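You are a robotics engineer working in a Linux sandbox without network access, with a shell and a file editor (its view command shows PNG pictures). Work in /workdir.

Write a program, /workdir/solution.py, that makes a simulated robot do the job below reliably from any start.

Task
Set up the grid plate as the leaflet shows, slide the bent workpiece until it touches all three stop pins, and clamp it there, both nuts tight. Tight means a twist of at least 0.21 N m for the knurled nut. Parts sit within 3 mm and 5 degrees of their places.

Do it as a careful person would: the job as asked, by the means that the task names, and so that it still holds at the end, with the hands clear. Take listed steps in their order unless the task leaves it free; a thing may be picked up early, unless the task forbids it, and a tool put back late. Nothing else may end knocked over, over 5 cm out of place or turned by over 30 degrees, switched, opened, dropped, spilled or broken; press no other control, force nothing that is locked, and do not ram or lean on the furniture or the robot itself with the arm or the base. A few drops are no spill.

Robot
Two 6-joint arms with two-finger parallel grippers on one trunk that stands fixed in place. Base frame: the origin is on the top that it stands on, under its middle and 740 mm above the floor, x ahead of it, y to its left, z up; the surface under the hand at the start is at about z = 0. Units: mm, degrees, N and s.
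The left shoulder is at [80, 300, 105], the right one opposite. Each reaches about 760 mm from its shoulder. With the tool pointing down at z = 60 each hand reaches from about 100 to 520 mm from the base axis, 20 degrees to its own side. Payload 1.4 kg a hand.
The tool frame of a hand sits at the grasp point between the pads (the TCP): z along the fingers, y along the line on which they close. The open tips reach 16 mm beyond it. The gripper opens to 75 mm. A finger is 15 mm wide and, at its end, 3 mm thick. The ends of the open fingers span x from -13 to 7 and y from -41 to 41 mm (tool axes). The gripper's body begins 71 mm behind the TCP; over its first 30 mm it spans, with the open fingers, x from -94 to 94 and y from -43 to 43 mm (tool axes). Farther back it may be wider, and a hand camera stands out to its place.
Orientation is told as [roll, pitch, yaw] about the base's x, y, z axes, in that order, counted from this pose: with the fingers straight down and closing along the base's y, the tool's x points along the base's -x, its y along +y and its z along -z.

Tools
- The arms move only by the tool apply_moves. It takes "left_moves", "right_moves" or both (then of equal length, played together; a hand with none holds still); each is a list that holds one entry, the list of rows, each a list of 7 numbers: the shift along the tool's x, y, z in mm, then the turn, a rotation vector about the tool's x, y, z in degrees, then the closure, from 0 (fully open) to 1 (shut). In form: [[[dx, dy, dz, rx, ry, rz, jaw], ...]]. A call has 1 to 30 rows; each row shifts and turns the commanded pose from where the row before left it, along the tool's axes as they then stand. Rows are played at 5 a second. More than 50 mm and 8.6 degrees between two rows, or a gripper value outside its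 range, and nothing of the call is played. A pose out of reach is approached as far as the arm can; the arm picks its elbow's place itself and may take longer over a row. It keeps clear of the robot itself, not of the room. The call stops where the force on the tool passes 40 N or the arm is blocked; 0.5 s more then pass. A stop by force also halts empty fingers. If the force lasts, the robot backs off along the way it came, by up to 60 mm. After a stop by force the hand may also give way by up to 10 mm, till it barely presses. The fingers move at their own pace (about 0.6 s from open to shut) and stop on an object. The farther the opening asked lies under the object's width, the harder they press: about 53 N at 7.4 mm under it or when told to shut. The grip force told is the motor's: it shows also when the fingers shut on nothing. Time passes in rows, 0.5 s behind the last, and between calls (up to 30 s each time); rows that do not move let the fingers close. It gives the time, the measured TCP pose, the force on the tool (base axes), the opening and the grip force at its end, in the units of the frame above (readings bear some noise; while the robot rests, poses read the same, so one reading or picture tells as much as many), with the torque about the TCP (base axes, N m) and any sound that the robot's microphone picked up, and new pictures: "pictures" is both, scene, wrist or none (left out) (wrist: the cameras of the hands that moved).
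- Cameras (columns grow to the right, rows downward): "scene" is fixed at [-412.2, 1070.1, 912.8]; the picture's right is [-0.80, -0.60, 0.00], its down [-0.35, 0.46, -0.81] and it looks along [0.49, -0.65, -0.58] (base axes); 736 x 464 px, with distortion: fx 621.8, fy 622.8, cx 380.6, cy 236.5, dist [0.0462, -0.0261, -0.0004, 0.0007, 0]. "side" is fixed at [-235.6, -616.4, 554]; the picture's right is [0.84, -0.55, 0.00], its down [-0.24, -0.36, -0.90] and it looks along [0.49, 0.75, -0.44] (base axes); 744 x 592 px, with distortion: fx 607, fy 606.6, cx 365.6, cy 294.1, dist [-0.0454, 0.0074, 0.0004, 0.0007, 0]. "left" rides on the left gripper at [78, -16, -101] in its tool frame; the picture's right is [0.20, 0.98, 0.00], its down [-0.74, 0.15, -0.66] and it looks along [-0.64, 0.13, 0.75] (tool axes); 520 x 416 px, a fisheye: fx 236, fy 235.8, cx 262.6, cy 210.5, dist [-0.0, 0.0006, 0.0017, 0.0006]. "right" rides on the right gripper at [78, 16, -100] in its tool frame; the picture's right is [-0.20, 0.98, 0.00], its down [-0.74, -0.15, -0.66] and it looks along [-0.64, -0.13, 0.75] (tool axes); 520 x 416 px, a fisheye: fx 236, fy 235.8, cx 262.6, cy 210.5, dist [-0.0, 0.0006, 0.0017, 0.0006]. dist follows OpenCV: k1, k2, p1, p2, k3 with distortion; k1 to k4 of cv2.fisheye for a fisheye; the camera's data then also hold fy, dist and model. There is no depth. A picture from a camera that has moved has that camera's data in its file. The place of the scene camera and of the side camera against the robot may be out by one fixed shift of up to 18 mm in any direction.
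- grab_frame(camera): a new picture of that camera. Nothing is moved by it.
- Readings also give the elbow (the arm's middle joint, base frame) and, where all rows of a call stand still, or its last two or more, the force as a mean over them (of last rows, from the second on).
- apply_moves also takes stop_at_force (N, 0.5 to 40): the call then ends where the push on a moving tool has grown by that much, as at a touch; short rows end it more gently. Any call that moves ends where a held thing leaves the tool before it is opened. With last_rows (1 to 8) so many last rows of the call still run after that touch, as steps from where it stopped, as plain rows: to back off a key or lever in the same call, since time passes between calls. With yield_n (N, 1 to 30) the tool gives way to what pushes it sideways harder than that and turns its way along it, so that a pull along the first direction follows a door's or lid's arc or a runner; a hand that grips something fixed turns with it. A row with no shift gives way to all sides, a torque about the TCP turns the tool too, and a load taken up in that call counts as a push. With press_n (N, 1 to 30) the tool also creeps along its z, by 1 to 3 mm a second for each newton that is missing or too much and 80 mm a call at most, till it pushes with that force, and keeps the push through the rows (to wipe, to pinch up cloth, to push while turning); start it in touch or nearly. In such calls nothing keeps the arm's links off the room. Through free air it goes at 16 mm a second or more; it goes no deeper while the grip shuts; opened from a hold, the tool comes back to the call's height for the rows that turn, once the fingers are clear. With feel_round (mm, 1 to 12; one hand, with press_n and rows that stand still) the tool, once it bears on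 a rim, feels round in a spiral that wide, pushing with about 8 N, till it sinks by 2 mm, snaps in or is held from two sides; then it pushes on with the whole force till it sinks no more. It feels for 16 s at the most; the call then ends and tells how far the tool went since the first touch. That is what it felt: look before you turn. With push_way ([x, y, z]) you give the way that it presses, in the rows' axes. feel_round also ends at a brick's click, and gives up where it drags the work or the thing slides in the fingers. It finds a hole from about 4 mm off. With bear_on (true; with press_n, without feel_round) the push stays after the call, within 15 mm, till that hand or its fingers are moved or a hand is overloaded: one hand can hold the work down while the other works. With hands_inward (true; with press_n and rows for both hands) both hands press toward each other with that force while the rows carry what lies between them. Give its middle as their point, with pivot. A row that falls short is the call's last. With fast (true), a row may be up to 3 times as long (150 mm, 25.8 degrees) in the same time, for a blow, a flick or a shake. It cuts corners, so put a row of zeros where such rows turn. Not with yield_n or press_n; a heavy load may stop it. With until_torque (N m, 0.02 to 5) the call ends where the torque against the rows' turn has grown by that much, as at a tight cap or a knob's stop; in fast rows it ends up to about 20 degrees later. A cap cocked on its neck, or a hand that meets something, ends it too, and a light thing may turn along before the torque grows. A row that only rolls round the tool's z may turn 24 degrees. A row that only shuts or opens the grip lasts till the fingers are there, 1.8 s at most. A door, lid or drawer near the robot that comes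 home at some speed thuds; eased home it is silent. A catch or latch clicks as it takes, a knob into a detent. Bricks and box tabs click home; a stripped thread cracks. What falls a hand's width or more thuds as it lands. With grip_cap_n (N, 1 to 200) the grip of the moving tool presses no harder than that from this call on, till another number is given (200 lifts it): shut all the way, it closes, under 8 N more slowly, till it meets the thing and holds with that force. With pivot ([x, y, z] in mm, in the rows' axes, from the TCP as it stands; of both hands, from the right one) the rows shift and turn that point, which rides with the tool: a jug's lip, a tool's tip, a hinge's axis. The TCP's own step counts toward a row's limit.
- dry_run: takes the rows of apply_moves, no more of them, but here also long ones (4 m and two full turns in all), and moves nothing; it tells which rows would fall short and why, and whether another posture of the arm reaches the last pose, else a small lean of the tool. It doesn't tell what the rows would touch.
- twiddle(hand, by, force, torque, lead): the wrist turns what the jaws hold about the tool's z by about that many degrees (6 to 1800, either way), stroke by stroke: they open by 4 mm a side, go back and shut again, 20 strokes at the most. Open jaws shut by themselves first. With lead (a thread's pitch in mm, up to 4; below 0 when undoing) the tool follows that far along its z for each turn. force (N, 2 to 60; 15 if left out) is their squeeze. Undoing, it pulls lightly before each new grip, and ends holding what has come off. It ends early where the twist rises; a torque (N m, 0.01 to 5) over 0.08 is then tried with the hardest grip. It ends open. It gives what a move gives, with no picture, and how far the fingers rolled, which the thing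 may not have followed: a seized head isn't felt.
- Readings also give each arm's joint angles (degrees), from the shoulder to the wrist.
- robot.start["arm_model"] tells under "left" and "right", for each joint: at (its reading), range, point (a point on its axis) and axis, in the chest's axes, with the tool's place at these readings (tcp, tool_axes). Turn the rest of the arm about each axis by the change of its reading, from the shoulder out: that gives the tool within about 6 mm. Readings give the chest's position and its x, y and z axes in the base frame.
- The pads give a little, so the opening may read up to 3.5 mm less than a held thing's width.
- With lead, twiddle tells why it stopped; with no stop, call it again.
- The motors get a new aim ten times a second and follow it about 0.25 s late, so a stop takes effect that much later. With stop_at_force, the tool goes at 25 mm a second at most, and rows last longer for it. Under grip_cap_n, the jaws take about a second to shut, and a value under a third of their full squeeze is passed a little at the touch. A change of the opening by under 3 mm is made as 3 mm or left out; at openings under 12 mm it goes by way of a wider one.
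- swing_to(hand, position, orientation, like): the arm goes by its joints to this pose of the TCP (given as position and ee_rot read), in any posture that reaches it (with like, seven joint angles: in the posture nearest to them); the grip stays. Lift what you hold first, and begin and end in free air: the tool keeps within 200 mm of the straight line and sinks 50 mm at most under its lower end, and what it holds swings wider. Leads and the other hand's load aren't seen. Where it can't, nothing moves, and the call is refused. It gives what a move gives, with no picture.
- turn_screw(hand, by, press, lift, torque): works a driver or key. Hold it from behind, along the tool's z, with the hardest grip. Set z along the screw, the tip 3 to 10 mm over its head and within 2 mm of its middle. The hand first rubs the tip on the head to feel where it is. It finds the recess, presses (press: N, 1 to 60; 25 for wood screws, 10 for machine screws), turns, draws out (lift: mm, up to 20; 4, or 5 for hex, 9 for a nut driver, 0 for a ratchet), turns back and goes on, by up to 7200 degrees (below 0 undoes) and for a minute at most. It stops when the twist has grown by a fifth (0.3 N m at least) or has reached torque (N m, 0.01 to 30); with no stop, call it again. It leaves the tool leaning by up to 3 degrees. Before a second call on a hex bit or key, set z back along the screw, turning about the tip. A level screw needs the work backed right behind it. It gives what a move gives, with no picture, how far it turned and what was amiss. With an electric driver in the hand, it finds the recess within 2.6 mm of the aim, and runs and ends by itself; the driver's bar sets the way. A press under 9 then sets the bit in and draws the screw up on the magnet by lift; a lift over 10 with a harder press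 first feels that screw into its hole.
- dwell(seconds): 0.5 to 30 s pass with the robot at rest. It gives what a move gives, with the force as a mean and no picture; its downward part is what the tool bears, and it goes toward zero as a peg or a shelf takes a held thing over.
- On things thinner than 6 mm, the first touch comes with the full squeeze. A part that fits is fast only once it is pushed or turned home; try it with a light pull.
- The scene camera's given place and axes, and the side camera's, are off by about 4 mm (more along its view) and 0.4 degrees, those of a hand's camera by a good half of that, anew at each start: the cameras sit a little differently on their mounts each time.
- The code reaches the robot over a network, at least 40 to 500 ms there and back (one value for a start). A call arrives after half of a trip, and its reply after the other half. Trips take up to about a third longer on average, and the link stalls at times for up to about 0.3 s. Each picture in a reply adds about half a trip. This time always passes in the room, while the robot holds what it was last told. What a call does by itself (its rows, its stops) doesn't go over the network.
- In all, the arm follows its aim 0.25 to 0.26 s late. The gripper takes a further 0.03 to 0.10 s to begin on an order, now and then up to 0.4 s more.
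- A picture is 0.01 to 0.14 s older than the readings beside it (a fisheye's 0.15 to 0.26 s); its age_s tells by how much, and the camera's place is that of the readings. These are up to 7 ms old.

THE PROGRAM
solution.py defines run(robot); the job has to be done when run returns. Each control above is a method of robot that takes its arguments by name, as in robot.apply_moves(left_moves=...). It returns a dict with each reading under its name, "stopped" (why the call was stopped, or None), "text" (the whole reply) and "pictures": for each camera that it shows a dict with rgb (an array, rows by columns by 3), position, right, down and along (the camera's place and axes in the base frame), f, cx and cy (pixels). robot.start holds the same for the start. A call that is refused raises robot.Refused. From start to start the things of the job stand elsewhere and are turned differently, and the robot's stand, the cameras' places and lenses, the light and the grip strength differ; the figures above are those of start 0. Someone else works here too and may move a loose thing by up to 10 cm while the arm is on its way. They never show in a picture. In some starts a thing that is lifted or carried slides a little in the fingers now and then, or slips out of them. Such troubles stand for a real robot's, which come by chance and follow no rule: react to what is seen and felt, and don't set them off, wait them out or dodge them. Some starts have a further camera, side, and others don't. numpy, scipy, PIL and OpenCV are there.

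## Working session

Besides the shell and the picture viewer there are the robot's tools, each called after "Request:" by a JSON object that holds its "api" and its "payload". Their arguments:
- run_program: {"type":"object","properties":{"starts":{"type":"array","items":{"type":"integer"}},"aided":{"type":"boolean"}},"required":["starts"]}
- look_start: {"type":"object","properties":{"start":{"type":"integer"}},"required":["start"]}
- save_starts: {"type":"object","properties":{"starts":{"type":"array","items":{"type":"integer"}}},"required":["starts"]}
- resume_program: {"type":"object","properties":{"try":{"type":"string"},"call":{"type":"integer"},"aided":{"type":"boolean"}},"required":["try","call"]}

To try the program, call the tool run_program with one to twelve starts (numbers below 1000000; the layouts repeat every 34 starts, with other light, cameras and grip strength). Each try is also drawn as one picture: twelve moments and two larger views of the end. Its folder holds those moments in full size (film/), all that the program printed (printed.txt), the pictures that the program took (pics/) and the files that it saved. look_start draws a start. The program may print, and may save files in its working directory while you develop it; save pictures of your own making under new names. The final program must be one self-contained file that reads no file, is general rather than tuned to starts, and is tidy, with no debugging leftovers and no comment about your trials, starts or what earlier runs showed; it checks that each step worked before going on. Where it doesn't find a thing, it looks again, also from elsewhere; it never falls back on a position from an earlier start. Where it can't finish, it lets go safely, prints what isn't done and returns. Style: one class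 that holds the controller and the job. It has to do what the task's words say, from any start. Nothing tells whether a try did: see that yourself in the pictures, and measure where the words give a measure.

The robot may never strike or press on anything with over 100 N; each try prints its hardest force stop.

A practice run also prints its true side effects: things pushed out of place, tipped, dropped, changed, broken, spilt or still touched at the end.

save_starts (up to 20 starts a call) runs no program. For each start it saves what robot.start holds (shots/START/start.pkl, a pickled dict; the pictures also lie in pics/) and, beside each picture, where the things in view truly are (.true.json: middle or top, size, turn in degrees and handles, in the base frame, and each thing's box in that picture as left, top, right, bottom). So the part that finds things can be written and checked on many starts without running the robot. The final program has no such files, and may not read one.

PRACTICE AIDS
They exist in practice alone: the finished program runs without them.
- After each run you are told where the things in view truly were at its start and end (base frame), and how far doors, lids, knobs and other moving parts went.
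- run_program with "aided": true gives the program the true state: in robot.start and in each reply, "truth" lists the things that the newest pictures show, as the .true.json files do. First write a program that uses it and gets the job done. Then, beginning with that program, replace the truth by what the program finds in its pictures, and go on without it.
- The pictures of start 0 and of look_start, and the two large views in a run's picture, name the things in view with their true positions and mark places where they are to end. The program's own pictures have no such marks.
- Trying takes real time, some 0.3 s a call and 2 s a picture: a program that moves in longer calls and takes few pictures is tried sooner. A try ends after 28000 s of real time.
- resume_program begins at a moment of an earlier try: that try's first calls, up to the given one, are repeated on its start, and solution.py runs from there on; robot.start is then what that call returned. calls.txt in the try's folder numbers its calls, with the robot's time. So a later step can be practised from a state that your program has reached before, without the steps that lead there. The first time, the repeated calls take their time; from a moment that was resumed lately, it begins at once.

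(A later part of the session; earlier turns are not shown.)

```bash
cd /workdir && cat src/c_arm.py src/d_cal.py src/e_plan.py
```

```text
class Fixturer:
    """Drives both arms, keeps a model of the bench and does the job."""

    def __init__(self, robot):
        self.robot = robot
        self.arms = [self.new_arm(name) for name in SIDE]
        self.plate, self.busy, self.missed = None, None, {}
        self.parts, self.furniture, self.leaflet, self.rack = [], [], [], []
        self.clear, self.bin, self.known, self.ground = np.zeros((4, *CELLS.shape[:2]), bool)

    # ---- Arms

    def new_arm(self, name):
        start = self.robot.start
        tool = read_pose(start, name)
        q = joints_for(SIDE[name], tool)
        mount = np.linalg.inv(tool) @ camera_pose(start["pictures"][name])
        return Record(name=name, side=SIDE[name], q=q, aim=q.copy(), slack=0.0, jaw=0.0, force=np.zeros(3),
                      width=start[name + "_width"], given_mount=mount, mount=mount, errors=ERROR_MEAN.copy(),
                      base=np.eye(4), sightings=[], failures=[], held=None)

    def note(self, arm, tool):
        q = joints_for(arm.side, tool)
        arm.slack = np.clip(arm.slack + (q[0] - arm.q[0]) / JOINT_PLAY, -1, 1)
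        arm.q = q

    def take_reply(self, reply):
        self.reply = reply
        for arm in self.arms:
            self.note(arm, read_pose(reply, arm.name))
            arm.width = reply[arm.name + "_width"]
            arm.force = np.array(reply.get(arm.name + "_mean force", reply[arm.name + "_wrist_force"]))
        return reply

    def joints(self, arm):
        return arm.q + joint_errors(arm.errors, arm.q, arm.slack)

    def tool(self, arm, q=None):
        return arm.base @ chain(arm.side, self.joints(arm) if q is None else q)[0] @ pose(position=arm.errors[12] * Z)

    def solve(self, arm, tool):
        return joints_for(arm.side, np.linalg.inv(arm.base) @ tool @ pose(position=-arm.errors[12] * Z))

    def aims(self, arm, path):
        """Commands that lead each moving joint by its friction and play, and leave the others slack."""
        at, way, slack, out = self.joints(arm), np.zeros(6), arm.slack, [arm.aim]
        for q in path:
            moving = np.abs(q - at) > 0.05
            way, at = np.where(moving, np.sign(q - at), way), np.where(moving, q, at)
            slack = way[0] or slack
            out.append(at + way * FRICTION - joint_errors(arm.errors, at - arm.errors[:6], slack))
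        return np.clip(out, JOINT_LOW - 1, JOINT_HIGH + 1), way

    def play(self, paths, free=True, **options):
        """Moves arms along (arm, joint path) pairs of equal length. Tells why they stopped short, if they did."""
        plans = [(arm, *self.aims(arm, path)) for arm, path in paths]
        limits = (135, 24) if options.get("fast") else (45, 8)
        cuts = np.max([row_lengths(steps_between(chain(arm.side, aims)[0]), *limits) for arm, aims, _ in plans], 0)
        clock = np.concatenate([[0]] + [k + np.linspace(0, 1, int(cut) + 2)[1:] for k, cut in enumerate(cuts)])
        for first in range(0, len(clock) - 1, 30):
            moves = {}
            for arm, aims, _ in plans:
                part = resample(aims, np.arange(len(aims)), clock[first:first + 31])
                moves[arm.name + "_moves"] = [[[*step, arm.jaw] for step in steps_between(chain(arm.side, part)[0]).tolist()]]
                arm.aim = part[-1]
            reply = self.take_reply(self.robot.apply_moves(pictures="none", **moves, **options))
            if reply["stopped"]:
                for arm, _, _ in plans:
                    arm.aim = arm.q.copy()
                return reply["stopped"]
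            if "out of reach" in reply["text"]:
                return "out of reach"
        for arm, _, way in plans if free else ():
            surplus = arm.aim - arm.q - way * FRICTION
            beyond = np.sign(surplus) * np.maximum(np.abs(surplus) - np.where(way, 0.35, FRICTION + 0.1), 0)
            arm.aim = arm.aim - beyond - 0.3 * np.abs(way) * (surplus - beyond)
        return None

    def sweep(self, arm, stations, rows=0):
        """A path by the joints through stations, gentle at both ends."""
        stations = [self.joints(arm), *stations]
        fine = np.vstack([np.linspace(a, b, 24, endpoint=False) for a, b in zip(stations, stations[1:])] + [stations[-1]])
        clock = np.r_[0, np.cumsum(row_lengths(steps_between(self.tool(arm, fine)), 32, 6.5) + 1e-6)]
        rows = max(rows, int(clock[-1]) + 3)
        speed = np.minimum(np.minimum(np.arange(rows) + 1, np.arange(rows, 0, -1)), 3)
        return resample(fine, clock, np.cumsum(speed) / speed.sum() * clock[-1])

    def line(self, arm, goal, step, start=None):
        """The joint path that takes the tool straight to a pose, in steps of so many mm."""
        start = self.tool(arm) if start is None else start
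        change = as_change(np.linalg.inv(start) @ goal)
        rows = int(max(np.linalg.norm(change[:3]) / step, np.linalg.norm(change[3:]) / 4)) + 1
        return self.solve(arm, np.array([start @ nudge(change * (k + 1) / rows) for k in range(rows)]))

    def glide(self, arm, goal, step=8, free=True, **options):
        """Takes the tool straight to a pose, as far as that is in reach."""
        path = self.line(arm, goal, step)
        path = path[np.cumprod(self.reachable(arm, path, -6)) > 0]
        return self.play([(arm, path)], free, **options) if len(path) else "out of reach"

    def settle(self, arm, goal, point=(0, 0, 0), within=0.6, tries=7):
        """Brings a point of the tool to where it lies at a near pose. Each joint that moves adds scatter, so few do."""
        weight = np.array([1, 1, 0.6, 0.9, 0.9, 0.5])
        for _ in range(tries):
            q = self.joints(arm)
            _, joints, axes = chain(arm.side, q)
            tool, joints = self.tool(arm), place(arm.base, joints)
            at = place(tool, np.asarray(point, float))
            miss = weight * np.r_[place(goal, np.asarray(point, float)) - at, as_change(goal @ np.linalg.inv(tool))[3:]]
            if np.linalg.norm(miss[:2]) < within and np.linalg.norm(miss) < 2 * within:
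                return True
            effect = weight[:, None] * np.vstack([np.radians(np.cross(axes, at - joints)).T, axes.T])
            choices = []
            for code in range(1, 64):
                used = effect * (code >> np.arange(6) & 1)
                change = np.linalg.solve(used.T @ used + 0.01 * np.eye(6), used.T @ miss)
                choices.append((np.sum((miss - used @ change) ** 2) + np.sum((JOINT_SCATTER * used) ** 2), code, change))
            if not self.reachable(arm, q + min(choices)[2], -1) or self.play([(arm, [q + min(choices)[2]])]):
                break
        return False

    def set_jaw(self, arm, width, rows):
        """Opens or shuts the fingers over so many rows, the arm at rest; with no rows, during its next move."""
        jaws = np.linspace(1 - arm.width / 75, 1 - width / 75, rows + 1)[1:].clip(0, 1)
        arm.jaw = float(np.clip(1 - width / 75, 0, 1))
        if rows:
            moves = {arm.name + "_moves": [[[0] * 6 + [jaw] for jaw in jaws.tolist()]]}
            self.take_reply(self.robot.apply_moves(pictures="none", **moves))

    def look(self, arm):
        picture = self.robot.grab_frame(camera=arm.name)["pictures"][arm.name]
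        self.note(arm, camera_pose(picture) @ np.linalg.inv(arm.given_mount))
        return Record(arm=arm, rgb=picture["rgb"], q=arm.q, slack=arm.slack, width=arm.width,
                      lens=(picture["f"], picture["fy"], picture["cx"], picture["cy"], *picture["dist"]),
                      others=[(other, other.q) for other in self.arms])

    # ---- Calibration

    def camera(self, arm, q, slack, errors=None):
        errors = arm.errors if errors is None else errors
        tool = base_error(arm.side, errors) @ chain(arm.side, q + joint_errors(errors, q, slack))[0]
        return tool @ nudge([0, 0, errors[12], *errors[9:12]]) @ arm.mount

    def develop(self, view):
        """Adds to a picture its colours, the camera's pose and the mask of what the hand leaves in sight."""
        arm = view.arm
        logs = np.log(view.rgb * arm.gains + 4, dtype=np.float32)
        soft = np.log(cv2.GaussianBlur(view.rgb * arm.gains, (0, 0), 1.1) + 4)
        view.light, view.hue = logs.mean(2), soft[..., ::2] - soft[..., 1:2]
        view.mat = np.linalg.norm(view.hue - MAT_HUE, axis=-1) < 0.17
        view.grey = (np.linalg.norm(view.hue, axis=-1) < 0.22) & ~view.mat
        view.tints, view.camera = {}, nudge([0, 0, 0, *arm.errors[9:12]]) @ arm.mount
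        rows, columns = np.indices(view.mat.shape)
        view.lit = (np.hypot(columns - view.lens[2], rows - view.lens[3]) < 254) & (np.minimum(rows, columns) > 1)
        view.free = view.lit & ~cover(view, hand_pieces(view.width), 3)
        view.camera = self.camera(arm, view.q, view.slack)
        view.mat_light = np.median(view.light[view.mat & view.free]) if (view.mat & view.free).sum() > 500 else np.log(70)
        return view

    def learn_camera(self, arm, views):
        """Finds a camera's colour cast from the hand's grey, and its true place from the open fingers."""
        mean = np.mean([view.rgb for view in views], 0).astype(np.float32)
        grey = mean[370:410, 230:290].mean((0, 1))
        arm.gains = grey.mean() / grey
        image = cv2.GaussianBlur(np.sqrt(mean * arm.gains), (0, 0), 0.7)
        image = image.mean(2) + 2 * np.abs(image[..., 1] - image[..., 0])
        half, depth = views[0].width / 2, np.arange(2, 32, 2.0)
        edges = [np.c_[6.15 + 0 * depth, half + 3.05 + 0.143 * depth + 0.0015 * depth ** 2, 16 - depth],
                 np.linspace([4.7, half, 16], [-2, half, 16], 5),
                 np.linspace([6.15, half + 1.1, 16], [6.15, half + 2, 16], 3),
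                 np.c_[-3.5 - 1.4 * depth, half + 0 * depth, 16 - 1.593 * depth - 0.011 * depth ** 2]]
        points, normals = [], []
        for sign in (1, -1):
            inner = project(views[0], np.array([0, sign * (half + 5), -8]), arm.mount)
            for edge in edges:
                pixels = project(views[0], edge * [1, sign, 1], arm.mount)
                normal = unit(np.gradient(pixels, axis=0)[:, ::-1] * [1, -1])
                points.append(edge * [1, sign, 1])
                normals.append(normal * np.sign((pixels.mean(0) - inner) @ normal.mean(0)))
        points, normals, shift = np.vstack(points), np.vstack(normals), np.zeros(3)
        for reach in (14, 8, 5, 3, 2, 2):
            pixels = project(views[0], points - shift, arm.mount)
            along = np.arange(-reach - 1, reach + 1.1, 0.5)
            profile = sample(image, pixels[:, None] + normals[:, None] * along[:, None])
            rise = profile[:, 4:] - profile[:, :-4]
            best = np.clip(rise.argmax(1), 1, rise.shape[1] - 2)
            around = np.take_along_axis(rise, best[:, None] + [-1, 0, 1], 1).T
            seen = pixels + normals * (along[best + 2] + 0.5 * peak_offset(*around))[:, None]
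            weight = np.clip(around[1] / 1.5, 0, 1) * (around[1] > 0.4)
            shift = least_squares(
                lambda x: np.r_[weight * ((project(views[0], points - x, arm.mount) - seen) * normals).sum(1), 0.05 * x],
                shift, loss="cauchy", f_scale=max(0.4, reach / 4)).x
        arm.mount = shifted(arm.mount, shift)

    def add_sighting(self, view, fix):
        spread = 0.3 ** 2 * np.linalg.inv(fix.jacobian.T @ fix.jacobian) + np.diag([0.8] * 3 + [0.22] * 3) ** 2
        view.arm.sightings.append(Record(q=view.q, slack=view.slack, pivot=fix.pivot, camera=fix.camera,
                                         weight=np.linalg.cholesky(np.linalg.inv(spread)).T))

    def calibrate(self):
        """Fits both arms' errors and the plate's place to all sightings of the plate."""
        def plate_at(x):
            return pose(turn(Z, x[2]), [x[0], x[1], PLATE_TOP])

        def misses(x):
            out = []
            for arm, errors in zip(self.arms, x[3:].reshape(2, -1)):
                out.append((errors - ERROR_MEAN) / ERROR_SPREAD)
                if arm.sightings:
                    q, slack, pivot, camera, weight = stacks[arm.name]
                    holes = shifted(plate_at(x), -HOLE_DEPTH_SEEN * Z) @ pivot
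                    seen = self.camera(arm, q, slack, errors) @ np.linalg.inv(camera) @ pivot
                    out.append(np.einsum("nij,nj->ni", weight, as_change(np.linalg.inv(holes) @ seen)).ravel())
            return np.concatenate(out)

        stacks = {arm.name: [np.array([getattr(s, key) for s in arm.sightings])
                             for key in ("q", "slack", "pivot", "camera", "weight")] for arm in self.arms}
        guess = np.concatenate([self.plate[:2, 3], [heading(self.plate[:3, 0])], *[arm.errors for arm in self.arms]])
        fit = least_squares(misses, guess, loss="soft_l1", f_scale=2.5, ftol=1e-4)
        self.plate = plate_at(fit.x)
        for arm, errors in zip(self.arms, fit.x[3:].reshape(2, -1)):
            arm.errors, arm.base = errors, base_error(arm.side, errors)
        return fit

    def sight_plate(self, view):
        """Uses a picture for the calibration if it shows enough of the plate. Gives the holes' fit."""
        arm = view.arm
        view.camera = self.camera(arm, view.q, view.slack)
        expected = None if self.plate is None else np.linalg.inv(self.plate) @ view.camera
        if arm.sightings:
            if sample(view.free.astype(np.float32), project(view, HOLES, expected)).sum() < 7:
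                return None
            fix = track_holes(view, expected, HOLES, (14, 5, 3) if len(arm.sightings) < 5 else (6, 3))
        else:
            fix = lock_lattice(view)
            if fix is None:
                return None
            names = name_holes(view, fix)
            if expected is not None:
                names = [entry for entry in names if np.trace(entry[1][:3, :3].T @ expected[:3, :3]) > 2.7]
            if len(names) < 2 or names[0][0] < max(12, names[1][0] + 6):
                return None
            fix = track_holes(view, names[0][1], HOLES, (4, 3))
        if fix is None or len(fix.holes) < 7 or fix.miss > 0.7:
            return None
        if self.plate is None:
            self.plate = view.camera @ np.linalg.inv(fix.camera)
        self.add_sighting(view, fix)
        self.calibrate()
        view.camera = self.camera(arm, view.q, view.slack)
        return fix

    # ---- Planning

    def obstacles(self, arm, ignore=None):
        """Everything that an arm has to keep clear of, but for the bench top, the plate and its own links."""
        shapes = MAST + self.furniture + arm_solids(-arm.side, mirrored(-arm.side, PARK))
        if self.plate is not None:
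            shapes += [solid(self.plate @ pose(position=GRID[name]), (0, 0, STUD_HEIGHT), 4) for name in STUDS]
        for part in self.parts:
            if part is not ignore and part.grip is None:
                shapes += part_solids(part)
        return shapes

    def clearance(self, arm, q, balls, shapes):
        """For each row of joint angles, the gap to the bench top or the plate, and that to all else."""
        tool, joints = self.tool(arm, q), chain(arm.side, q)[1]
        points, radii = place(tool, balls[:, :3]), balls[:, 3]
        links = [joints[:, 2] + (joints[:, 3] - joints[:, 2]) * share for share in (0, 0.25, 0.5, 0.75, 1)]
        links += [joints[:, 1] + (joints[:, 2] - joints[:, 1]) * share for share in (0.5, 0.75)] + [joints[:, 4]]
        links, thick = np.stack(links, 1), np.array([55, 55, 52, 48, 42, 48, 48, 45])
        below = np.minimum((points[..., 2] - radii).min(1), (links[..., 2] - thick).min(1))
        if self.plate is not None:
            below = np.minimum(below, (gap(self.plate_solid(), points) - radii).min(1))
        beside = np.min([link.share * (gap(link, points) - radii).min(1) for link in arm_solids(arm.side, q)[:3]], 0)
        centre = place(tool, np.array([[0, 0, -70.0]]))
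        span = np.linalg.norm(balls[:, :3] - [0, 0, -70], axis=1).max() + 60
        for shape in shapes:
            near = gap(shape, centre)[:, 0] < span
            beside = np.minimum(beside, shape.share * (gap(shape, links) - thick).min(1))
            if near.any():
                beside[near] = np.minimum(beside[near], shape.share * (gap(shape, points[near]) - radii).min(1))
        return below, beside

    def balls(self, arm):
        """The hand as it is, or as it will open, with what it holds."""
        hand = hand_balls(max(arm.width, 75 * (1 - arm.jaw)), arm.width)
        return np.vstack([hand, load_balls(arm.held)]) if arm.held else hand

    def plate_solid(self):
        return solid(shifted(self.plate, -PLATE_TOP * Z), (*PLATE_HALF, PLATE_TOP))

    def reachable(self, arm, q, spare=2.0):
        read = q - arm.errors[:6]
        with np.errstate(invalid="ignore"):
            return ((read > JOINT_LOW + spare) & (read < JOINT_HIGH - spare)).all(-1) & (q[..., 2] > min(spare, 0) - 62)

    def route(self, arm, goal):
        """Stations of a free way by the joints to a goal, or None. A way with less room is taken if there is no other."""
        start, balls, shapes = self.joints(arm), self.balls(arm), self.obstacles(arm)
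        ends = np.minimum(*self.clearance(arm, np.array([start, goal]), balls, shapes))
        known = {}

        def free(a, b, care):
            key = a.tobytes() + b.tobytes()
            if key not in known:
                q = np.linspace(a, b, int(np.abs((b - a) * [2, 2, 2, 1.4, 1, 0.6]).max() / 4) + 2)
                away = np.array([np.abs((q - end) * [5, 5, 5, 4, 3, 1]).max(1) for end in (start, goal)])
                room = np.minimum(*self.clearance(arm, q, balls, shapes))
                known[key] = away, room if self.reachable(arm, q[1:-1], 0).all() else -np.inf
            away, room = known[key]
            return np.all(room > np.minimum(care * TRAVEL_GAP, (ends[:, None] + 0.15 * care ** 2 * away).min(0) - 1.5))

        def ways_up(q):
            lifts = [q + [0, -lean, -bend, 0, 0, 0] for lean, bend in ((4, 3), (10, 3), (5, 14), (22, 0), (15, 25))]
            lifts += list(self.solve(arm, shifted(self.tool(arm, q), np.outer((50, 120), Z))))
            lifts += [np.array([q[0], -12, 14, -12, q[4] / 2, q[5]]), np.array([q[0], -12, 14, -30, 0, q[5]])]
            return [lift for lift in lifts if self.reachable(arm, lift, 0)]

        ups, downs = ways_up(start), ways_up(goal)
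        options = [[]] + [[q] for q in ups + downs] + [[a, b] for a in ups for b in downs]
        options.sort(key=lambda via: effort(np.diff([start, *via, goal], axis=0)).sum())
        options += [[a, ups[-1], downs[-1], b] for a in ups for b in downs]
        for care in (1.8, 1, 0.55, 0.3)[not arm.held:]:
            for via in options:
                stations = [start, *via, goal]
                if all(free(a, b, care) for a, b in zip(stations, stations[1:])):
                    return stations[1:]
        return None

    def travel(self, arm, goal):
        """Takes an arm to joint angles through free air. Tells whether it got there."""
        for other in self.arms:
            if other is not arm and not self.park(other):
                return False
        self.busy = arm
        return self.go(arm, goal)

    def go(self, arm, goal):
        stations = self.route(arm, goal)
        if stations is None or self.play([(arm, self.sweep(arm, stations))]):
            return False
        return np.abs(self.joints(arm) - goal).max() < 3

    def park(self, arm):
        goal = mirrored(arm.side, PARK)
        return np.abs(arm.q + arm.errors[:6] - goal).max() < 5 or self.go(arm, goal)

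    def view_poses(self, arm, target, distance, rate):
        """Free poses from which a hand's camera sees a point, best first. rate(lines of sight, joints) is their cost."""
        turns = np.array(np.meshgrid(np.arange(-180, 180, 15), np.arange(-60, 36, 12), np.arange(-45, 46, 15))).reshape(3, -1)
        rotations = turn(Z, turns[0]) @ turn(Y, turns[1]) @ turn(X, turns[2]) @ DOWN
        spot = place(arm.mount, distance * unit(np.array([0, -0.42, 1])))
        tools = pose(rotations, target - rotations @ spot)
        q = self.solve(arm, tools)
        good = self.reachable(arm, q, 4)
        q, eyes = q[good], (tools[good] @ arm.mount)[:, :3, 3]
        order = np.argsort(rate(unit(target - eyes), q) + 0.1 * effort(q - self.joints(arm)))
        balls, shapes = self.balls(arm), self.obstacles(arm)
        for batch in np.split(order, range(24, len(order), 24)):
            room = np.minimum(*self.clearance(arm, q[batch], balls, shapes))
            sight = np.linspace(eyes[batch], target - 45 * unit(target - eyes[batch]), 12, axis=1)
            open_view = np.min([gap(shape, sight).min(1) for shape in shapes + arm_solids(arm.side, q[batch])[:3]], 0)
            yield from q[batch[(room > 10) & (open_view > 10)]]

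    def look_at(self, arm, target, distances, rate):
        """A picture of a point from a fitting pose, or None."""
        for distance in distances:
            for _, q in zip(range(4), self.view_poses(arm, target, distance, rate)):
                if self.travel(arm, q):
                    return self.develop(self.look(arm))
        return None

    def look_from(self, slant, point, distances, earlier=()):
        """A picture of a point at about a slant from above, from another side than earlier ones. None if no arm gets there."""
        def rate(sight, q):
            same = [np.maximum(sight @ unit(point - view.camera[:3, 3]) - 0.7, 0) for view in earlier]
            return ((np.degrees(np.arccos(-sight[:, 2])) - slant) / 16) ** 2 + np.abs(q[:, 4]) / 40 + 20 * sum(same)

        def remoteness(arm):
            return abs(np.hypot(point[0] - 60, point[1] - 300 * arm.side) - 280) - 40 * (arm is self.busy)

        for arm in sorted(self.arms, key=remoteness):
            self.set_jaw(arm, 75, 0)
            view = self.look_at(arm, point, distances, rate)
            if view is not None:
                return view
        return None
```

```bash
cd /workdir && cat src/f_find.py src/f_grasp.py
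```

```text
    # ---- Finding things

    def bare(self, view, but=None):
        """A picture without the robot, the leaflet and the parts that are known."""
        shapes = MAST + self.leaflet
        for arm, q in view.others:
            shapes += arm_solids(arm.side, q + arm.errors[:6])[:3 if arm is view.arm else None]
        pieces = [piece for part in self.parts if part is not but for piece in part_pieces(part)]
        pieces += [place(self.plate, GRID[name] + lathe((3, 0), (3, STUD_HEIGHT))) for name in STUDS]
        out = masked(view, shade_of(view, shapes) | cover(view, pieces, 3))
        darker = cv2.morphologyEx(cv2.GaussianBlur(view.light, (0, 0), 1), cv2.MORPH_BLACKHAT, np.ones((61, 61)))
        on_plate = cover(view, [place(self.plate, box((*-PLATE_HALF, -PLATE_TOP), (*PLATE_HALF, 0)))])
        out.tints = {"black": tint(view, "black") * np.where(on_plate, ramp(darker, 0.5, 0.9), 1)}
        return out

    def supports(self, but=None):
        """The solids on which a part could come to rest."""
        return self.rack + [self.plate_solid()] + [
            part_solids(part)[0] for part in self.parts if part is not but and part.home and part.kind in (PAD, WORKPIECE)]

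    def trials(self, kind, view, point, leaning):
        """Poses in which a picture would show a part at a point, each with a handicap for being unlikely."""
        turns = [(stance[:3, :3], 0.01 * k + 0.005 * cost * bool(k)) for k, (stance, cost) in enumerate(kind.stances)]
        if leaning:
            axes, tilts = ([Y], (25, 45, 65, 115, 135)) if kind.closing is None else ([X, -X, Y, -Y], (18,))
            turns += [(turn(axis, tilt), 0.06) for axis in axes for tilt in tilts]
        floors = {0.0} | {round(shape.at[2, 3] + shape.half[2]) for shape in self.supports() if gap(shape, point[None])[0] < 45}
        out = []
        for rotation, handicap in turns:
            even = kind.closing is None and abs(rotation[2, 2]) > 0.99
            for turned in turn(Z, np.arange(0, 360, 360 if even else 15)) @ rotation:
                lowest = (kind.corners @ turned[2]).min()
                out += [(turned, floor - lowest, handicap) for floor in floors]
        if kind in (PAD, PIN) and PLATE_TOP in floors:
            out.append((np.eye(3), PLATE_TOP - PEG_LENGTH, -0.02))
        return [(pose(turned, cast(view, point - view.camera[:3, 3], z + turned[2] @ kind.middle) - turned @ kind.middle), handicap)
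                for turned, z, handicap in out]

    def stands(self, part):
        """Whether a part could be at a pose: on free ground, not inside anything, and borne by something."""
        corners, centre, supports = place(part.at, part.kind.corners), middle(part), self.supports()
        lowest = corners[:, 2].min()
        if not on_map(self.ground.view(np.uint8), centre[None])[0]:
            return False
        if abs(lowest - PLATE_TOP + PEG_LENGTH) < 1 and part.kind in (PAD, PIN):
            return np.linalg.norm(place(self.plate, HOLES) - centre * (X + Y) - PLATE_TOP * Z, axis=1).min() < 8
        under = np.array([[*centre[:2], lowest - 1]])
        bearers = [shape for shape in supports if not (part.kind.colour == "black" and shape in self.rack)]
        return (min(gap(shape, corners[corners[:, 2] > lowest + 4]).min() for shape in supports) > -4
                and (lowest < 2 or min(gap(shape, under)[0] for shape in bearers) < 0))

    def explain(self, views, kinds, point, leaning=False):
        """The kinds and poses that explain what the pictures show at a point, as parts with a score, best first."""
        def worth(view):
            sight = point - view.camera[:3, 3]
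            around = project(view, point + dots((-0.4, 0, 0.4), (-0.4, 0, 0.4)) * kinds[0].size)
            return sample(view.free.astype(np.float32), around).mean() ** 2 * np.maximum(-sight[2], 0) / np.linalg.norm(sight) ** 2.5

        views = sorted(views, key=worth, reverse=True)[:4]
        views = [view for view in views if worth(view) >= 0.3 * worth(views[0])]
        out = []
        for kind in kinds:
            poses, handicaps = zip(*self.trials(kind, views[0], point, leaning))
            out += [new_part(kind, at, score - handicap) for score, at, handicap in zip(*match(views, kind, point, poses), handicaps)]
        return filter(self.stands, sorted(out, key=lambda guess: -guess.score))

    def spots(self, views, colours, cells):
        """For each colour, the points at which the pictures agree on a patch of it, the clearest first."""
        out = {colour: [] for colour in colours}
        ground = on_map(self.ground.view(np.uint8), cells) > 0
        plate, rack = (on_map(footprint(shapes, 6).view(np.uint8), cells) > 0 for shapes in ([self.plate_solid()], self.rack))
        allowed = {"black": ~rack, "steel": ~grown(plate | rack, 12)}
        for level in LEVELS:
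            points = cells + level * Z
            mean, _ = overhead(views, points, colours + ["mat"])
            for colour in colours:
                size = 9.0 if colour == "steel" else 1.3
                shown = mean[colour] * ramp(mean["mat"], 0.6, 0.35) * ground * allowed.get(colour, 1)
                peak = cv2.GaussianBlur(shown, (0, 0), size) - cv2.GaussianBlur(shown, (0, 0), 4 * size)
                found = (peak > 0.17 + 0.25 * plate * (colour == "black")) & (peak == cv2.dilate(peak, disc(6 * size)))
                out[colour] += zip(peak[found], points[found])
        return {colour: [point for _, point in sorted(found, key=lambda entry: -entry[0])] for colour, found in out.items()}

    def recognise(self, views, kinds, cells=CELLS, but=None):
        """Parts that the pictures show and that are not known yet, of some kinds and their like in colour, best first."""
        views, found = [self.bare(view, but) for view in views], []
        for colour, points in self.spots(views, list(dict.fromkeys(kind.colour for kind in kinds)), cells).items():
            like, left = [kind for kind in KINDS if kind.colour == colour], views
            for point in points[:20]:
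                if not any(sample(view.free * tint(view, colour), project(view, point[None]))[0] > 0.2 for view in left):
                    continue
                guess = next(self.explain(left, like, point), None)
                if colour != "black" and (guess is None or guess.score < 0.45):
                    guess = next(self.explain(left, like, point, True), None)
                if guess and guess.score > 0.15:
                    found.append(guess)
                    left = [masked(view, cover(view, part_pieces(guess), 3)) for view in left]
        return sorted(found, key=lambda guess: -guess.score)

    def map_bench(self, views):
        """Finds where the bench is clear, the leaflet, the rack, the bin, and the ground on which parts can be."""
        (mean, most), (_, higher) = (overhead(views, CELLS + level * Z, ("mat", "white", "black", "brass")) for level in LEVELS)
        self.clear = (most["mat"] > 0) & (higher["mat"] > 0)
        known = footprint(FEET + [self.plate_solid()], 8)
        self.leaflet = find_leaflet((most["mat"] > 0) | known, mean["white"]) or self.leaflet
        self.rack = find_rack((most["mat"] + higher["mat"] == 0) & ~known, mean["black"]) or self.rack
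        self.bin = grown(opened(mean["brass"] > 0.5, 32), 24) & ~self.clear
        self.known = footprint(FEET + [self.plate_solid()] + self.rack + self.leaflet, 12)
        large = [island for island, _, length in islands(opened(~self.clear & ~self.known, 8)) if length > 260]
        self.ground = ~grown(np.any(large + [self.bin], 0), 12) & ~footprint(FEET + self.leaflet, 6)

    def map_around(self, views, point):
        """Clears the map round a point where near pictures show bare bench."""
        cells = cells_near(point, 130)
        seen = np.all([overhead(views, cells + level * Z, ["mat"])[1]["mat"] > 0 for level in LEVELS], 0)
        columns, rows = ((cells[seen, :2] - MAP_LOW) / CELL).round().astype(int).T
        self.clear[rows, columns] = True
        self.map_clutter()

    def map_clutter(self, height=CLUTTER_HEIGHT):
        """Takes all that is neither clear nor known for an obstacle."""
        self.known |= footprint([shape for part in self.parts for shape in part_solids(part)], 14)
        rest = opened(~self.clear & ~self.known, 4)
        self.furniture = self.leaflet + self.rack + [patch(rest, height), patch(self.bin, BIN_HEIGHT)]

    # ---- Choosing grasps

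    def sunk(self, kind, at):
        """How far a part at a pose has to rise to come out of a hole or off a stud."""
        local = np.linalg.inv(self.plate) @ at
        name = min(GRID, key=lambda name: np.linalg.norm((GRID[name] - local[:3, 3])[:2]))
        if np.linalg.norm((GRID[name] - local[:3, 3])[:2]) > 5 or local[2, 2] < 0.9:
            return 0.0
        return max(0.0, (STUD_HEIGHT if name in STUDS and kind.bores else 0) - local[2, 3])

    def stop(self, kind, at, cost=0.0, name=None, skews=(0,)):
        """A place where a part can be taken or left. It may be taken askew by some angles, as the fingers square it."""
        rise = LIFT + self.sunk(kind, at) if kind is not WORKPIECE else 32 + 28 * (at[2, 3] > PLATE_TOP)
        about = place(at, kind.anchor)
        poses = pose(position=about) @ pose(turn(Z, skews)) @ pose(position=-about) @ at
        return Record(at=at, cost=cost, name=name, rise=rise, poses=(poses[:, None] @ kind.spins).reshape(-1, 4, 4),
                      skew_costs=np.repeat((np.array(skews) / 14) ** 2, len(kind.spins)))

    def relays(self, part):
        """Places to leave a part so as to take it anew: spare holes, and free spots on the bench."""
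        kind, stops = part.kind, []
        shapes = self.obstacles(self.arms[0], part)
        if kind in (PAD, PIN):
            for name in ("A1", "A3", "A5", "D5", "G1", "G3", "G5"):
                at = self.plate @ pose(position=GRID[name] - PEG_LENGTH * Z)
                if min(gap(shape, place(at, 20 * Z[None]))[0] for shape in shapes) > 18:
                    stops.append(self.stop(kind, at, 2.5, name))
        spots = np.array([[x, y, 12.0] for x in range(60, 521, 20) for y in range(-700, 701, 20)])
        room = np.min([gap(shape, spots) for shape in shapes + [self.plate_solid()]], 0)
        room = room - np.linalg.norm(kind.corners - kind.middle, axis=1).max()
        roomy = (room > 20) & (np.min([gap(foot, spots) for foot in FEET], 0) > 100)
        spots, room = spots[roomy], room[roomy]
        wishes = [middle(part), self.plate[:3, 3], (200, 0, 0), (380, 0, 0)]
        wishes += [(x, y * side, 0) for x, y in ((260, 130), (330, 300), (230, 480)) for side in (1, -1)]
        chosen = {np.argmin(np.linalg.norm(spots - wish, axis=1) - 3 * np.minimum(room, 60)) for wish in wishes if len(spots)}
        for k in sorted(chosen):
            for stance, cost in kind.stances:
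                even = kind.closing is None and abs(stance[2, 2]) > 0.9
                for yaw in range(0, 360, 360 if even else 30):
                    at = pose(turn(Z, yaw)) @ stance
                    at = shifted(at, (spots[k] - place(at, kind.middle)) * [1, 1, 0])
                    stops.append(self.stop(kind, at, cost + 2 * ramp(room[k], 50, 20)))
        return stops

    def rate_reach(self, arm, stop, grasps):
        """The tool poses for each spin of a part and each grasp, and their costs as far as reach and the bench go."""
        tools = stop.poses[:, None] @ grasps
        cost = np.full(tools.shape[:2], np.inf, np.float32)
        likely = (tools[..., 2, 2] < -0.45) & (np.abs(tools[..., 2, 1]) < 0.3)
        likely[likely] = (tools[likely][:, 2] @ HAND_EXTREMES).min(1) > 0.5
        tools_left = tools[likely]
        q = self.solve(arm, tools_left)
        read = q - arm.errors[:6]
        spare = np.minimum(np.minimum(read - JOINT_LOW, JOINT_HIGH - read).min(1), q[:, 2] + 62)
        lean = np.degrees(np.arcsin(np.abs(tools_left[:, 2, :2])))
        rated = (2 * ramp(spare, 14, 3) + (lean[:, 0] / 40) ** 2 + lean[:, 1] / 8 + np.abs(q[:, 4]) / 90
                 + np.abs(q[:, 5]) / 200 + ramp(q[:, 2], 0, -60))
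        for failed in arm.failures:
            alignment = np.einsum("nij,ij->n", tools_left[:, :3, :3], failed[:3, :3])
            rated += 4 * ramp(np.linalg.norm(tools_left[:, :3, 3] - failed[:3, 3], axis=1), 36, 18) * ramp(alignment, 2.4, 2.9)
        cost[likely] = np.where(spare > 3, rated, np.inf)
        return tools, cost + stop.skew_costs[:, None]

    def rate_room(self, arm, kind, stop, tools, shapes):
        """The further cost of tool poses for how near the hand comes to things there and on its ways in and out."""
        ways = np.array([tools, shifted(tools, stop.rise * Z), (tools + hover(tools)) / 2, hover(tools)])
        q = self.solve(arm, ways)
        good = self.reachable(arm, q).all(0)
        cost = np.full(len(tools), np.inf)
        if good.any():
            gaps = self.clearance(arm, q[:, good].reshape(-1, 6), kind.hand, shapes)
            below, beside = np.reshape(gaps, (2, len(ways), -1)).min(1)
            cost[good] = np.where((below > 0.5) & (beside > 1.5), 1.5 * ramp(below, 3, 0.5) + 6 * ramp(beside, 14, 1.5) ** 2, np.inf)
        return cost

    def plan(self, part, goal, holder=None, relay=True):
        """The next step on the cheapest chain of carries to a goal: the arm, the stop and the tool's pose there.
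        That is a grasp, or, for a part in a hand, where to leave it. None if there is no such chain."""
        kind = part.kind
        grasps, grasp_costs = kind.grasps, kind.grasp_costs + 4
        if holder:
            grasps, grasp_costs = np.concatenate([grasps, [np.linalg.inv(part.grip)]]), np.r_[grasp_costs, np.inf]
        loose = kind is STRAP and part.at[2, 3] < 15 or kind in (PIN, SLEEVE) and abs(part.at[2, 2]) < 0.7
        stops = [goal] + ([] if holder else [self.stop(kind, part.at, np.inf, skews=(0, 15, -15, 30, -30) if loose else (0,))])
        shapes = [self.obstacles(arm, part) for arm in self.arms]
        checked, costs, best = {}, [], None
        for enough in (13 if holder is None else 6, np.inf) if relay else [np.inf]:
            costs += [[self.rate_reach(arm, stop, grasps)[1].min(0) for arm in self.arms] for stop in stops[len(costs):]]
            table = np.array(costs)
            if kind is NUT:
                table[0][:, np.abs(grasps[:, 2, 2]) < 0.998] = np.inf
            for _ in range(1500):
                for key, (cost, _) in checked.items():
                    table[key] = cost
                total, steps = cheapest_chain(table, np.array([stop.cost for stop in stops]), grasp_costs,
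                                              holder and self.arms.index(holder))
                doubtful = [key for key in steps if key not in checked]
                if total > enough or not doubtful:
                    break
                for key in doubtful:
                    stop, arm = stops[key[0]], self.arms[key[1]]
                    tools, cost = (a[:, 0] for a in self.rate_reach(arm, stop, grasps[key[2], None]))
                    left = np.isfinite(cost)
                    cost[left] += self.rate_room(arm, kind, stop, tools[left], shapes[key[1]])
                    checked[key] = cost.min(), tools[cost.argmin()]
            if steps and not doubtful:
                best = Record(arm=self.arms[steps[0][1]], stop=stops[steps[0][0]], tool=checked[steps[0]][1], cost=total)
            if best and total <= enough or enough == np.inf:
                break
            stops += self.relays(part)
        return best
```

```bash
cd /workdir && cat src/g_act.py
```

```text
    # ---- Close looks

    def unhidden(self, view, part=None):
        """A picture without what the parts hide. Given a part, all that stands in front of it is left out."""
        eye = view.camera[:3, 3]
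        reach = np.inf if part is None else np.linalg.norm(middle(part) - eye)
        before = [other for other in self.parts if other is not part and np.linalg.norm(middle(other) - eye) < reach]
        hidden = cover(view, [piece for other in before for piece in part_pieces(other)], 2)
        if part is not None:
            walls = [shape for shape in self.rack + [self.plate_solid()] if middle(part)[2] < shape.at[2, 3] + shape.half[2]]
            hidden |= shade_of(view, walls, reach)
        return masked(view, hidden)

    def refit(self, view, part, frame, spread, turns=(0,)):
        """Corrects a part's pose from a picture, if it is about where it was taken to be, or turned about the frame's y."""
        view = self.unhidden(view, part)
        for angle in turns:
            for reaches in ((9, 6, 4, 3, 2, 2), (22, 14, 9, 6, 4, 3, 2, 2)):
                guess = frame @ pose(turn(Y, angle)) @ np.linalg.inv(frame) @ part.at
                fit = fit_outline([view], part.kind, guess, frame, spread, reaches)
                if fit.quality > 0.55:
                    part.at = fit.at
                    return True
        return False

    def refit_resting(self, view, part, spread):
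        return self.refit(view, part, pose(position=middle(part)), resting_spread(part, spread))

    def refit_held(self, view, part):
        tool = self.tool(view.arm)
        part.at = tool @ part.grip
        found = self.refit(view, part, tool, [2.5, 0.5, 1.5, 1.5, 3, 1.5], (0, 15, -15, 30, -30))
        part.grip = np.linalg.inv(tool) @ part.at
        return found

    def plate_in(self, view):
        """The plate's pose as one picture has it, which cancels what is left of the arm's errors there."""
        fix = track_holes(self.unhidden(view), np.linalg.inv(self.plate) @ view.camera, HOLES, (6, 3), 0.6)
        if fix is None or fix.miss > 0.6:
            return self.plate
        return view.camera @ np.linalg.inv(fix.camera) @ pose(position=HOLE_DEPTH_SEEN * Z)

    def identify(self, views, part):
        """The kinds and poses that fit near pictures of a part, best first, with scores up to 1."""
        open_views, out = [self.unhidden(view, part) for view in views], []
        bare = [self.bare(view, part) for view in open_views]

        def rated(guess, used, spread):
            fit = fit_outline(open_views[used], guess.kind, guess.at, pose(position=middle(guess)), spread, (7, 5, 3, 2, 2))
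            coloured = match(bare[used], guess.kind, place(fit.at, guess.kind.middle), [fit.at], 1)[0][0]
            return 0.6 * fit.quality + 0.4 * coloured, fit.at

        for leaning in (False, True):
            for guess in distinct(self.explain(bare, alike(part.kind), middle(part), leaning), 35, 4):
                if leans(guess):
                    guess.at = rated(guess, slice(None), [4, 4, 4, 10, 10, 10])[1]
                fits = [rated(guess, slice(k, k + 1), resting_spread(guess, 4)) for k in range(len(views))]
                unlikely = 0.05 * leans(guess) + 0.05 * (guess.at[2, 2] < -0.9 and guess.kind is not PAD)
                out.append(new_part(guess.kind, fits[0][1], np.mean([score for score, _ in fits]) - unlikely))
            out.sort(key=lambda guess: -guess.score)
            if out and out[0].score > 0.7:
                break
        return distinct(out, 20, 2)

    def inspect(self, part):
        """Looks at a resting part from near by and follows it if it was moved. It is forgotten if it is not found."""
        for _ in range(3):
            views, guesses = [], []
            for slant in (36, 64):
                view = self.look_from(slant, middle(part), (160, 200, 260, 340), views)
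                if view is None:
                    break
                views.append(view)
                guesses = self.identify(views, part)
                scores = [guess.score for guess in guesses] + [0, 0]
                if scores[0] < 0.25 or scores[0] > max(0.62, scores[1] + 0.11) and not leans(guesses[0]):
                    break
            if guesses and guesses[0].score > (0.52 if part.kind.colour == "black" else 0.4):
                part.kind, part.at, part.score = guesses[0].kind, guesses[0].at, guesses[0].score
                self.map_around(views, middle(part))
                return True
            moved = self.recognise(views, [part.kind], cells_near(middle(part), 150), part) if views else []
            moved = [guess for guess in moved if guess.score > 0.25 and np.linalg.norm(middle(guess) - middle(part)) > 8]
            if not moved:
                break
            part.kind, part.at = moved[0].kind, moved[0].at
        self.forget(part)
        return False

    def on_plate(self, part):
        return gap(self.plate_solid(), middle(part)[None] * (X + Y))[0] < 0

    def forget(self, part):
        self.parts.remove(part)
        self.missed[part.kind] = middle(part) * (X + Y)

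    def survey(self):
        """Pictures of the whole bench from both hands."""
        views = []
        for arm in self.arms:
            self.set_jaw(arm, 75, 0)
            views += [self.look(arm) for q in SURVEY if self.travel(arm, mirrored(arm.side, q) + arm.errors[:6])]
        return views

    def take_stock(self, views):
        """Maps the bench anew, with all the loose parts on it."""
        self.parts = [part for part in self.parts if part.home]
        self.map_bench(views)
        self.parts += self.recognise(views, KINDS)
        self.map_clutter()

    def candidates(self, kind):
        """Things that may be loose parts of a kind: known ones, then ones near where it was lost, then ones anywhere."""
        def known():
            loose = [part for part in self.parts if not part.home and part.kind in alike(kind)]
            return sorted(loose, key=lambda part: (part.tries + (part.kind is not kind), not self.on_plate(part), -part.score))

        def around(point, distances, looks):
            views = []
            for _ in range(looks):
                views += filter(None, [self.look_from(10, point, distances, views)])
                for part in self.recognise(views, [kind], cells_near(point, 260))[:3] if views else ():
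                    self.parts.append(part)
                    yield part

        yield from known()
        if kind in self.missed:
            yield from around(self.missed[kind], (250, 320), 3)
        self.take_stock([self.develop(view) for view in self.survey()])
        yield from known()
        for _, point, _ in islands(opened(self.ground & ~self.clear & ~self.known, 4)):
            yield from around(point, (200, 280), 1)
        for point in dots((160, 420), (0, 280, -280, 560, -560)):
            yield from around(point, (280, 360), 1)

    # ---- Handling

    def attempt(self, action, part, step):
        """Does a planned step. If it fails, steps like it count as costlier from then on."""
        if step and not action(part, step):
            step.arm.failures.append(step.tool)
            return False
        return bool(step)

    def grasp(self, part, step):
        """Shuts the fingers on a part. Tells whether they have it."""
        arm, kind = step.arm, part.kind
        self.set_jaw(arm, kind.width + JAW_ROOM, 0)
        if not self.travel(arm, self.solve(arm, hover(step.tool))):
            return False
        before = part.at
        if not self.refit_resting(self.develop(self.look(arm)), part, 1.5):
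            return False
        tool = part.at @ np.linalg.inv(before) @ step.tool
        if np.linalg.norm((tool - step.tool)[:3, 3]) > 8:
            return False
        if not self.glide(arm, tool @ pose(position=-4 * Z), 9):
            self.settle(arm, tool, within=0.9, tries=3)
            self.set_jaw(arm, 0, 4)
        if not self.holds(arm, kind):
            self.let_go(arm, kind)
            return False
        anchor = place(np.linalg.inv(part.at), tool[:3, 3]) * (Z if kind.closing is None else 1)
        part.grip, arm.held = squared(kind, np.linalg.inv(self.tool(arm)) @ part.at, anchor), part
        return True

    def holds(self, arm, kind):
        return abs(arm.width + 1.5 - kind.width) < 3.5

    def unhand(self, arm):
        if arm.held:
            arm.held.at = self.tool(arm) @ arm.held.grip
            arm.held.grip = arm.held = None

    def let_go(self, arm, kind):
        """Opens the fingers and backs away."""
        self.unhand(arm)
        self.set_jaw(arm, kind.width + JAW_ROOM - 4, 3)
        self.glide(arm, hover(self.tool(arm)), 8)

    def tool_for(self, part, at, near):
        """The tool's pose, closest to a given one, that holds a part at a pose."""
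        spin = 0
        if part.kind.closing is None:
            local = np.linalg.inv(at) @ near @ part.grip
            spin = np.degrees(np.arctan2(local[1, 0] - local[0, 1], local[0, 0] + local[1, 1]))
        return at @ pose(turn(Z, spin)) @ np.linalg.inv(part.grip)

    def put(self, part, step):
        """Carries the part in the hand to a stop and sets it down, still held. Tells whether that worked."""
        arm, stop, grip = step.arm, step.stop, part.grip
        if not self.travel(arm, self.solve(arm, shifted(step.tool, stop.rise * Z))):
            self.glide(arm, shifted(self.tool(arm), 30 * Z), 5)
            return False
        view = self.develop(self.look(arm))
        self.refit_held(view, part)
        at = stop.at if stop.name is None else self.plate_in(view) @ np.linalg.inv(self.plate) @ stop.at
        tool = self.tool_for(part, at, step.tool)
        if twist(part.kind, grip, part.grip) > 5 or np.linalg.norm((tool - step.tool)[:3, 3]) > 6:
            return False
        if not self.reachable(arm, self.solve(arm, shifted(tool, np.outer((0, stop.rise), Z))), 0).all():
            return False
        if self.sunk(part.kind, stop.at):
            return self.seat(arm, part, tool, self.sunk(part.kind, stop.at))
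        self.settle(arm, shifted(tool, (stop.rise - 8) * Z), part.kind.middle @ part.grip[:3, :3].T + part.grip[:3, 3], 1.5, 2)
        return not (self.glide(arm, shifted(tool, 3 * Z), 5) or self.glide(arm, shifted(tool, -2 * Z), 2, False))

    def stir(self, arm, press, radius):
        """Rubs the tool round in a widening spiral, aimed some way below where it is."""
        centre, share = shifted(self.tool(arm), -press * Z), np.linspace(0, 1, 29)[1:]
        spiral = turn(Z, 1080 * share)[:, :, 0] * (radius * (0.3 + 0.7 * share))[:, None]
        path = self.solve(arm, shifted(centre, np.vstack([spiral, 0 * Z])))
        if self.reachable(arm, path, -6).all():
            self.play([(arm, path)], False)

    def seat(self, arm, part, tool, depth):
        """Lowers a held part into its hole or over its stud. Where it bears on the rim, it is stirred, then tried to the side."""
        sight = unit((tool[:3, 3] - (tool @ arm.mount)[:3, 3]) * (X + Y))
        floor = tool[2, 3] + (THREAD_LENGTH if part.kind is NUT else 0)
        through = max(tool[2, 3] + depth - 8, floor + 1.5)
        for along, across in ((0, 0), (1.5, 0), (-1.5, 0), (0, 1.5), (0, -1.5)):
            aim = shifted(tool, along * sight + across * np.cross(Z, sight))
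            self.glide(arm, shifted(aim, (depth + 5) * Z), 5)
            self.settle(arm, shifted(aim, (depth + 3) * Z), part.grip[:3, 3], 0.5, 4)
            if self.glide(arm, shifted(aim, (depth - 14) * Z), 3, False):
                break
            if self.tool(arm)[2, 3] > through:
                self.stir(arm, 6, 5)
            if not self.holds(arm, part.kind):
                return False
            if self.tool(arm)[2, 3] < through:
                self.glide(arm, shifted(self.tool(arm), (floor - 3 - self.tool(arm)[2, 3]) * Z), 3, False)
                return True
        self.glide(arm, shifted(tool, (depth + LIFT) * Z), 5)
        return False

    def dropped(self, arm):
        """Whether the part has left the fingers. Then it is lost till it is found again."""
        part = arm.held
        if self.holds(arm, part.kind) and (part.kind is not WORKPIECE or self.refit_held(self.develop(self.look(arm)), part)):
            return False
        self.let_go(arm, part.kind)
        self.forget(part)
        return True

    def set_aside(self, arm):
        """Leaves the part in the hand at a free place near by; from a little above it, if the fingers are in the way."""
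        part, here = arm.held, self.tool(arm)[:3, 3]
        near = sorted(self.relays(part), key=lambda stop: np.linalg.norm(stop.at[:3, 3] - here) + 30 * stop.cost)[:80]
        stops = (self.stop(part.kind, shifted(stop.at, height * Z), name=stop.name) for height in (0, 7, 18)
                 for stop in near if not (height and stop.name))
        for _, step in zip(range(4), filter(None, (self.plan(part, stop, arm, False) for stop in stops))):
            if self.attempt(self.put, part, step):
                return self.let_go(arm, part.kind)
            if self.dropped(arm):
                return None
        self.park(arm)
        lowest = place(self.tool(arm) @ part.grip, part.kind.corners)[:, 2].min()
        self.glide(arm, shifted(self.tool(arm), -lowest * Z), 4, False, stop_at_force=12)
        return self.let_go(arm, part.kind)

    def drag(self, piece):
        """Draws the workpiece toward an arm under its shut fingertips, for when its flange is out of reach."""
        arm = min(self.arms, key=lambda arm: abs(piece.at[1, 3] - 300 * arm.side))
        shapes, balls = self.obstacles(arm, piece), hand_balls(0, 0)
        toward = heading([60, 300 * arm.side, 0] - piece.at[:3, 3])
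        pulls = DRAG * turn(Z, toward + np.arange(-60, 61, 15))[:, :, 0]
        swept = place(piece.at, WORKPIECE.balls[:, :3]) + pulls[:, None, None] * np.linspace(0.3, 1, 5)[:, None, None]
        room = np.min([gap(shape, swept).min((1, 2)) for shape in shapes + [self.plate_solid()]], 0)
        pull = pulls[(np.minimum(room, 25) + 0.3 * pulls @ pulls[4] / DRAG).argmax()]
        spots = place(piece.at, dots(np.linspace(-56, 56, 5), (-32, -5, 22)) + 2 * Z)
        leans = turn(Z, toward + np.arange(150, 211, 15))[:, None] @ turn(Y, -np.arange(0, 56, 5)) @ DOWN
        tools = pose(leans.reshape(-1, 3, 3), spots[:, None]).reshape(-1, 4, 4) @ pose(position=(-6, 0, -16))
        ways = np.array([tools, shifted(tools, 30 * Z), shifted(tools, pull)])
        q = self.solve(arm, ways)
        good = self.reachable(arm, q, 3).all(0)
        if good.any():
            good[good] = self.clearance(arm, q[0, good], balls, shapes + part_solids(piece)[1:])[1] > 6
        for tool in sorted(tools[good], key=lambda tool: tool[2, 2] - tool[:3, 3] @ pull / 400 / DRAG)[:1]:
            self.set_jaw(arm, 0, 0)
            if self.travel(arm, self.solve(arm, shifted(tool, 30 * Z))):
                self.glide(arm, shifted(tool, -16 * Z), 4, False)
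                self.glide(arm, shifted(tool, pull - 16 * Z), 3, False)
                piece.at = shifted(piece.at, pull)
                self.glide(arm, shifted(self.tool(arm), 60 * Z), 6)

    def carry(self, part, goal):
        """Takes a part to a goal, or to a place from which it can be taken better. Tells whether it is at the goal."""
        step = self.plan(part, goal)
        if step is None and part.kind is WORKPIECE and not self.on_plate(part):
            self.drag(part)
        if not self.attempt(self.grasp, part, step):
            part.tries += 1
            return False
        arm = step.arm
        self.glide(arm, shifted(self.tool(arm), (step.stop.rise + 3) * Z), 5)
        for _ in range(4):
            step = self.holds(arm, part.kind) and self.plan(part, goal, arm)
            if self.attempt(self.put, part, step):
                self.let_go(arm, part.kind)
                return step.stop is goal
            if self.dropped(arm):
                return False
        self.set_aside(arm)
        return False
```

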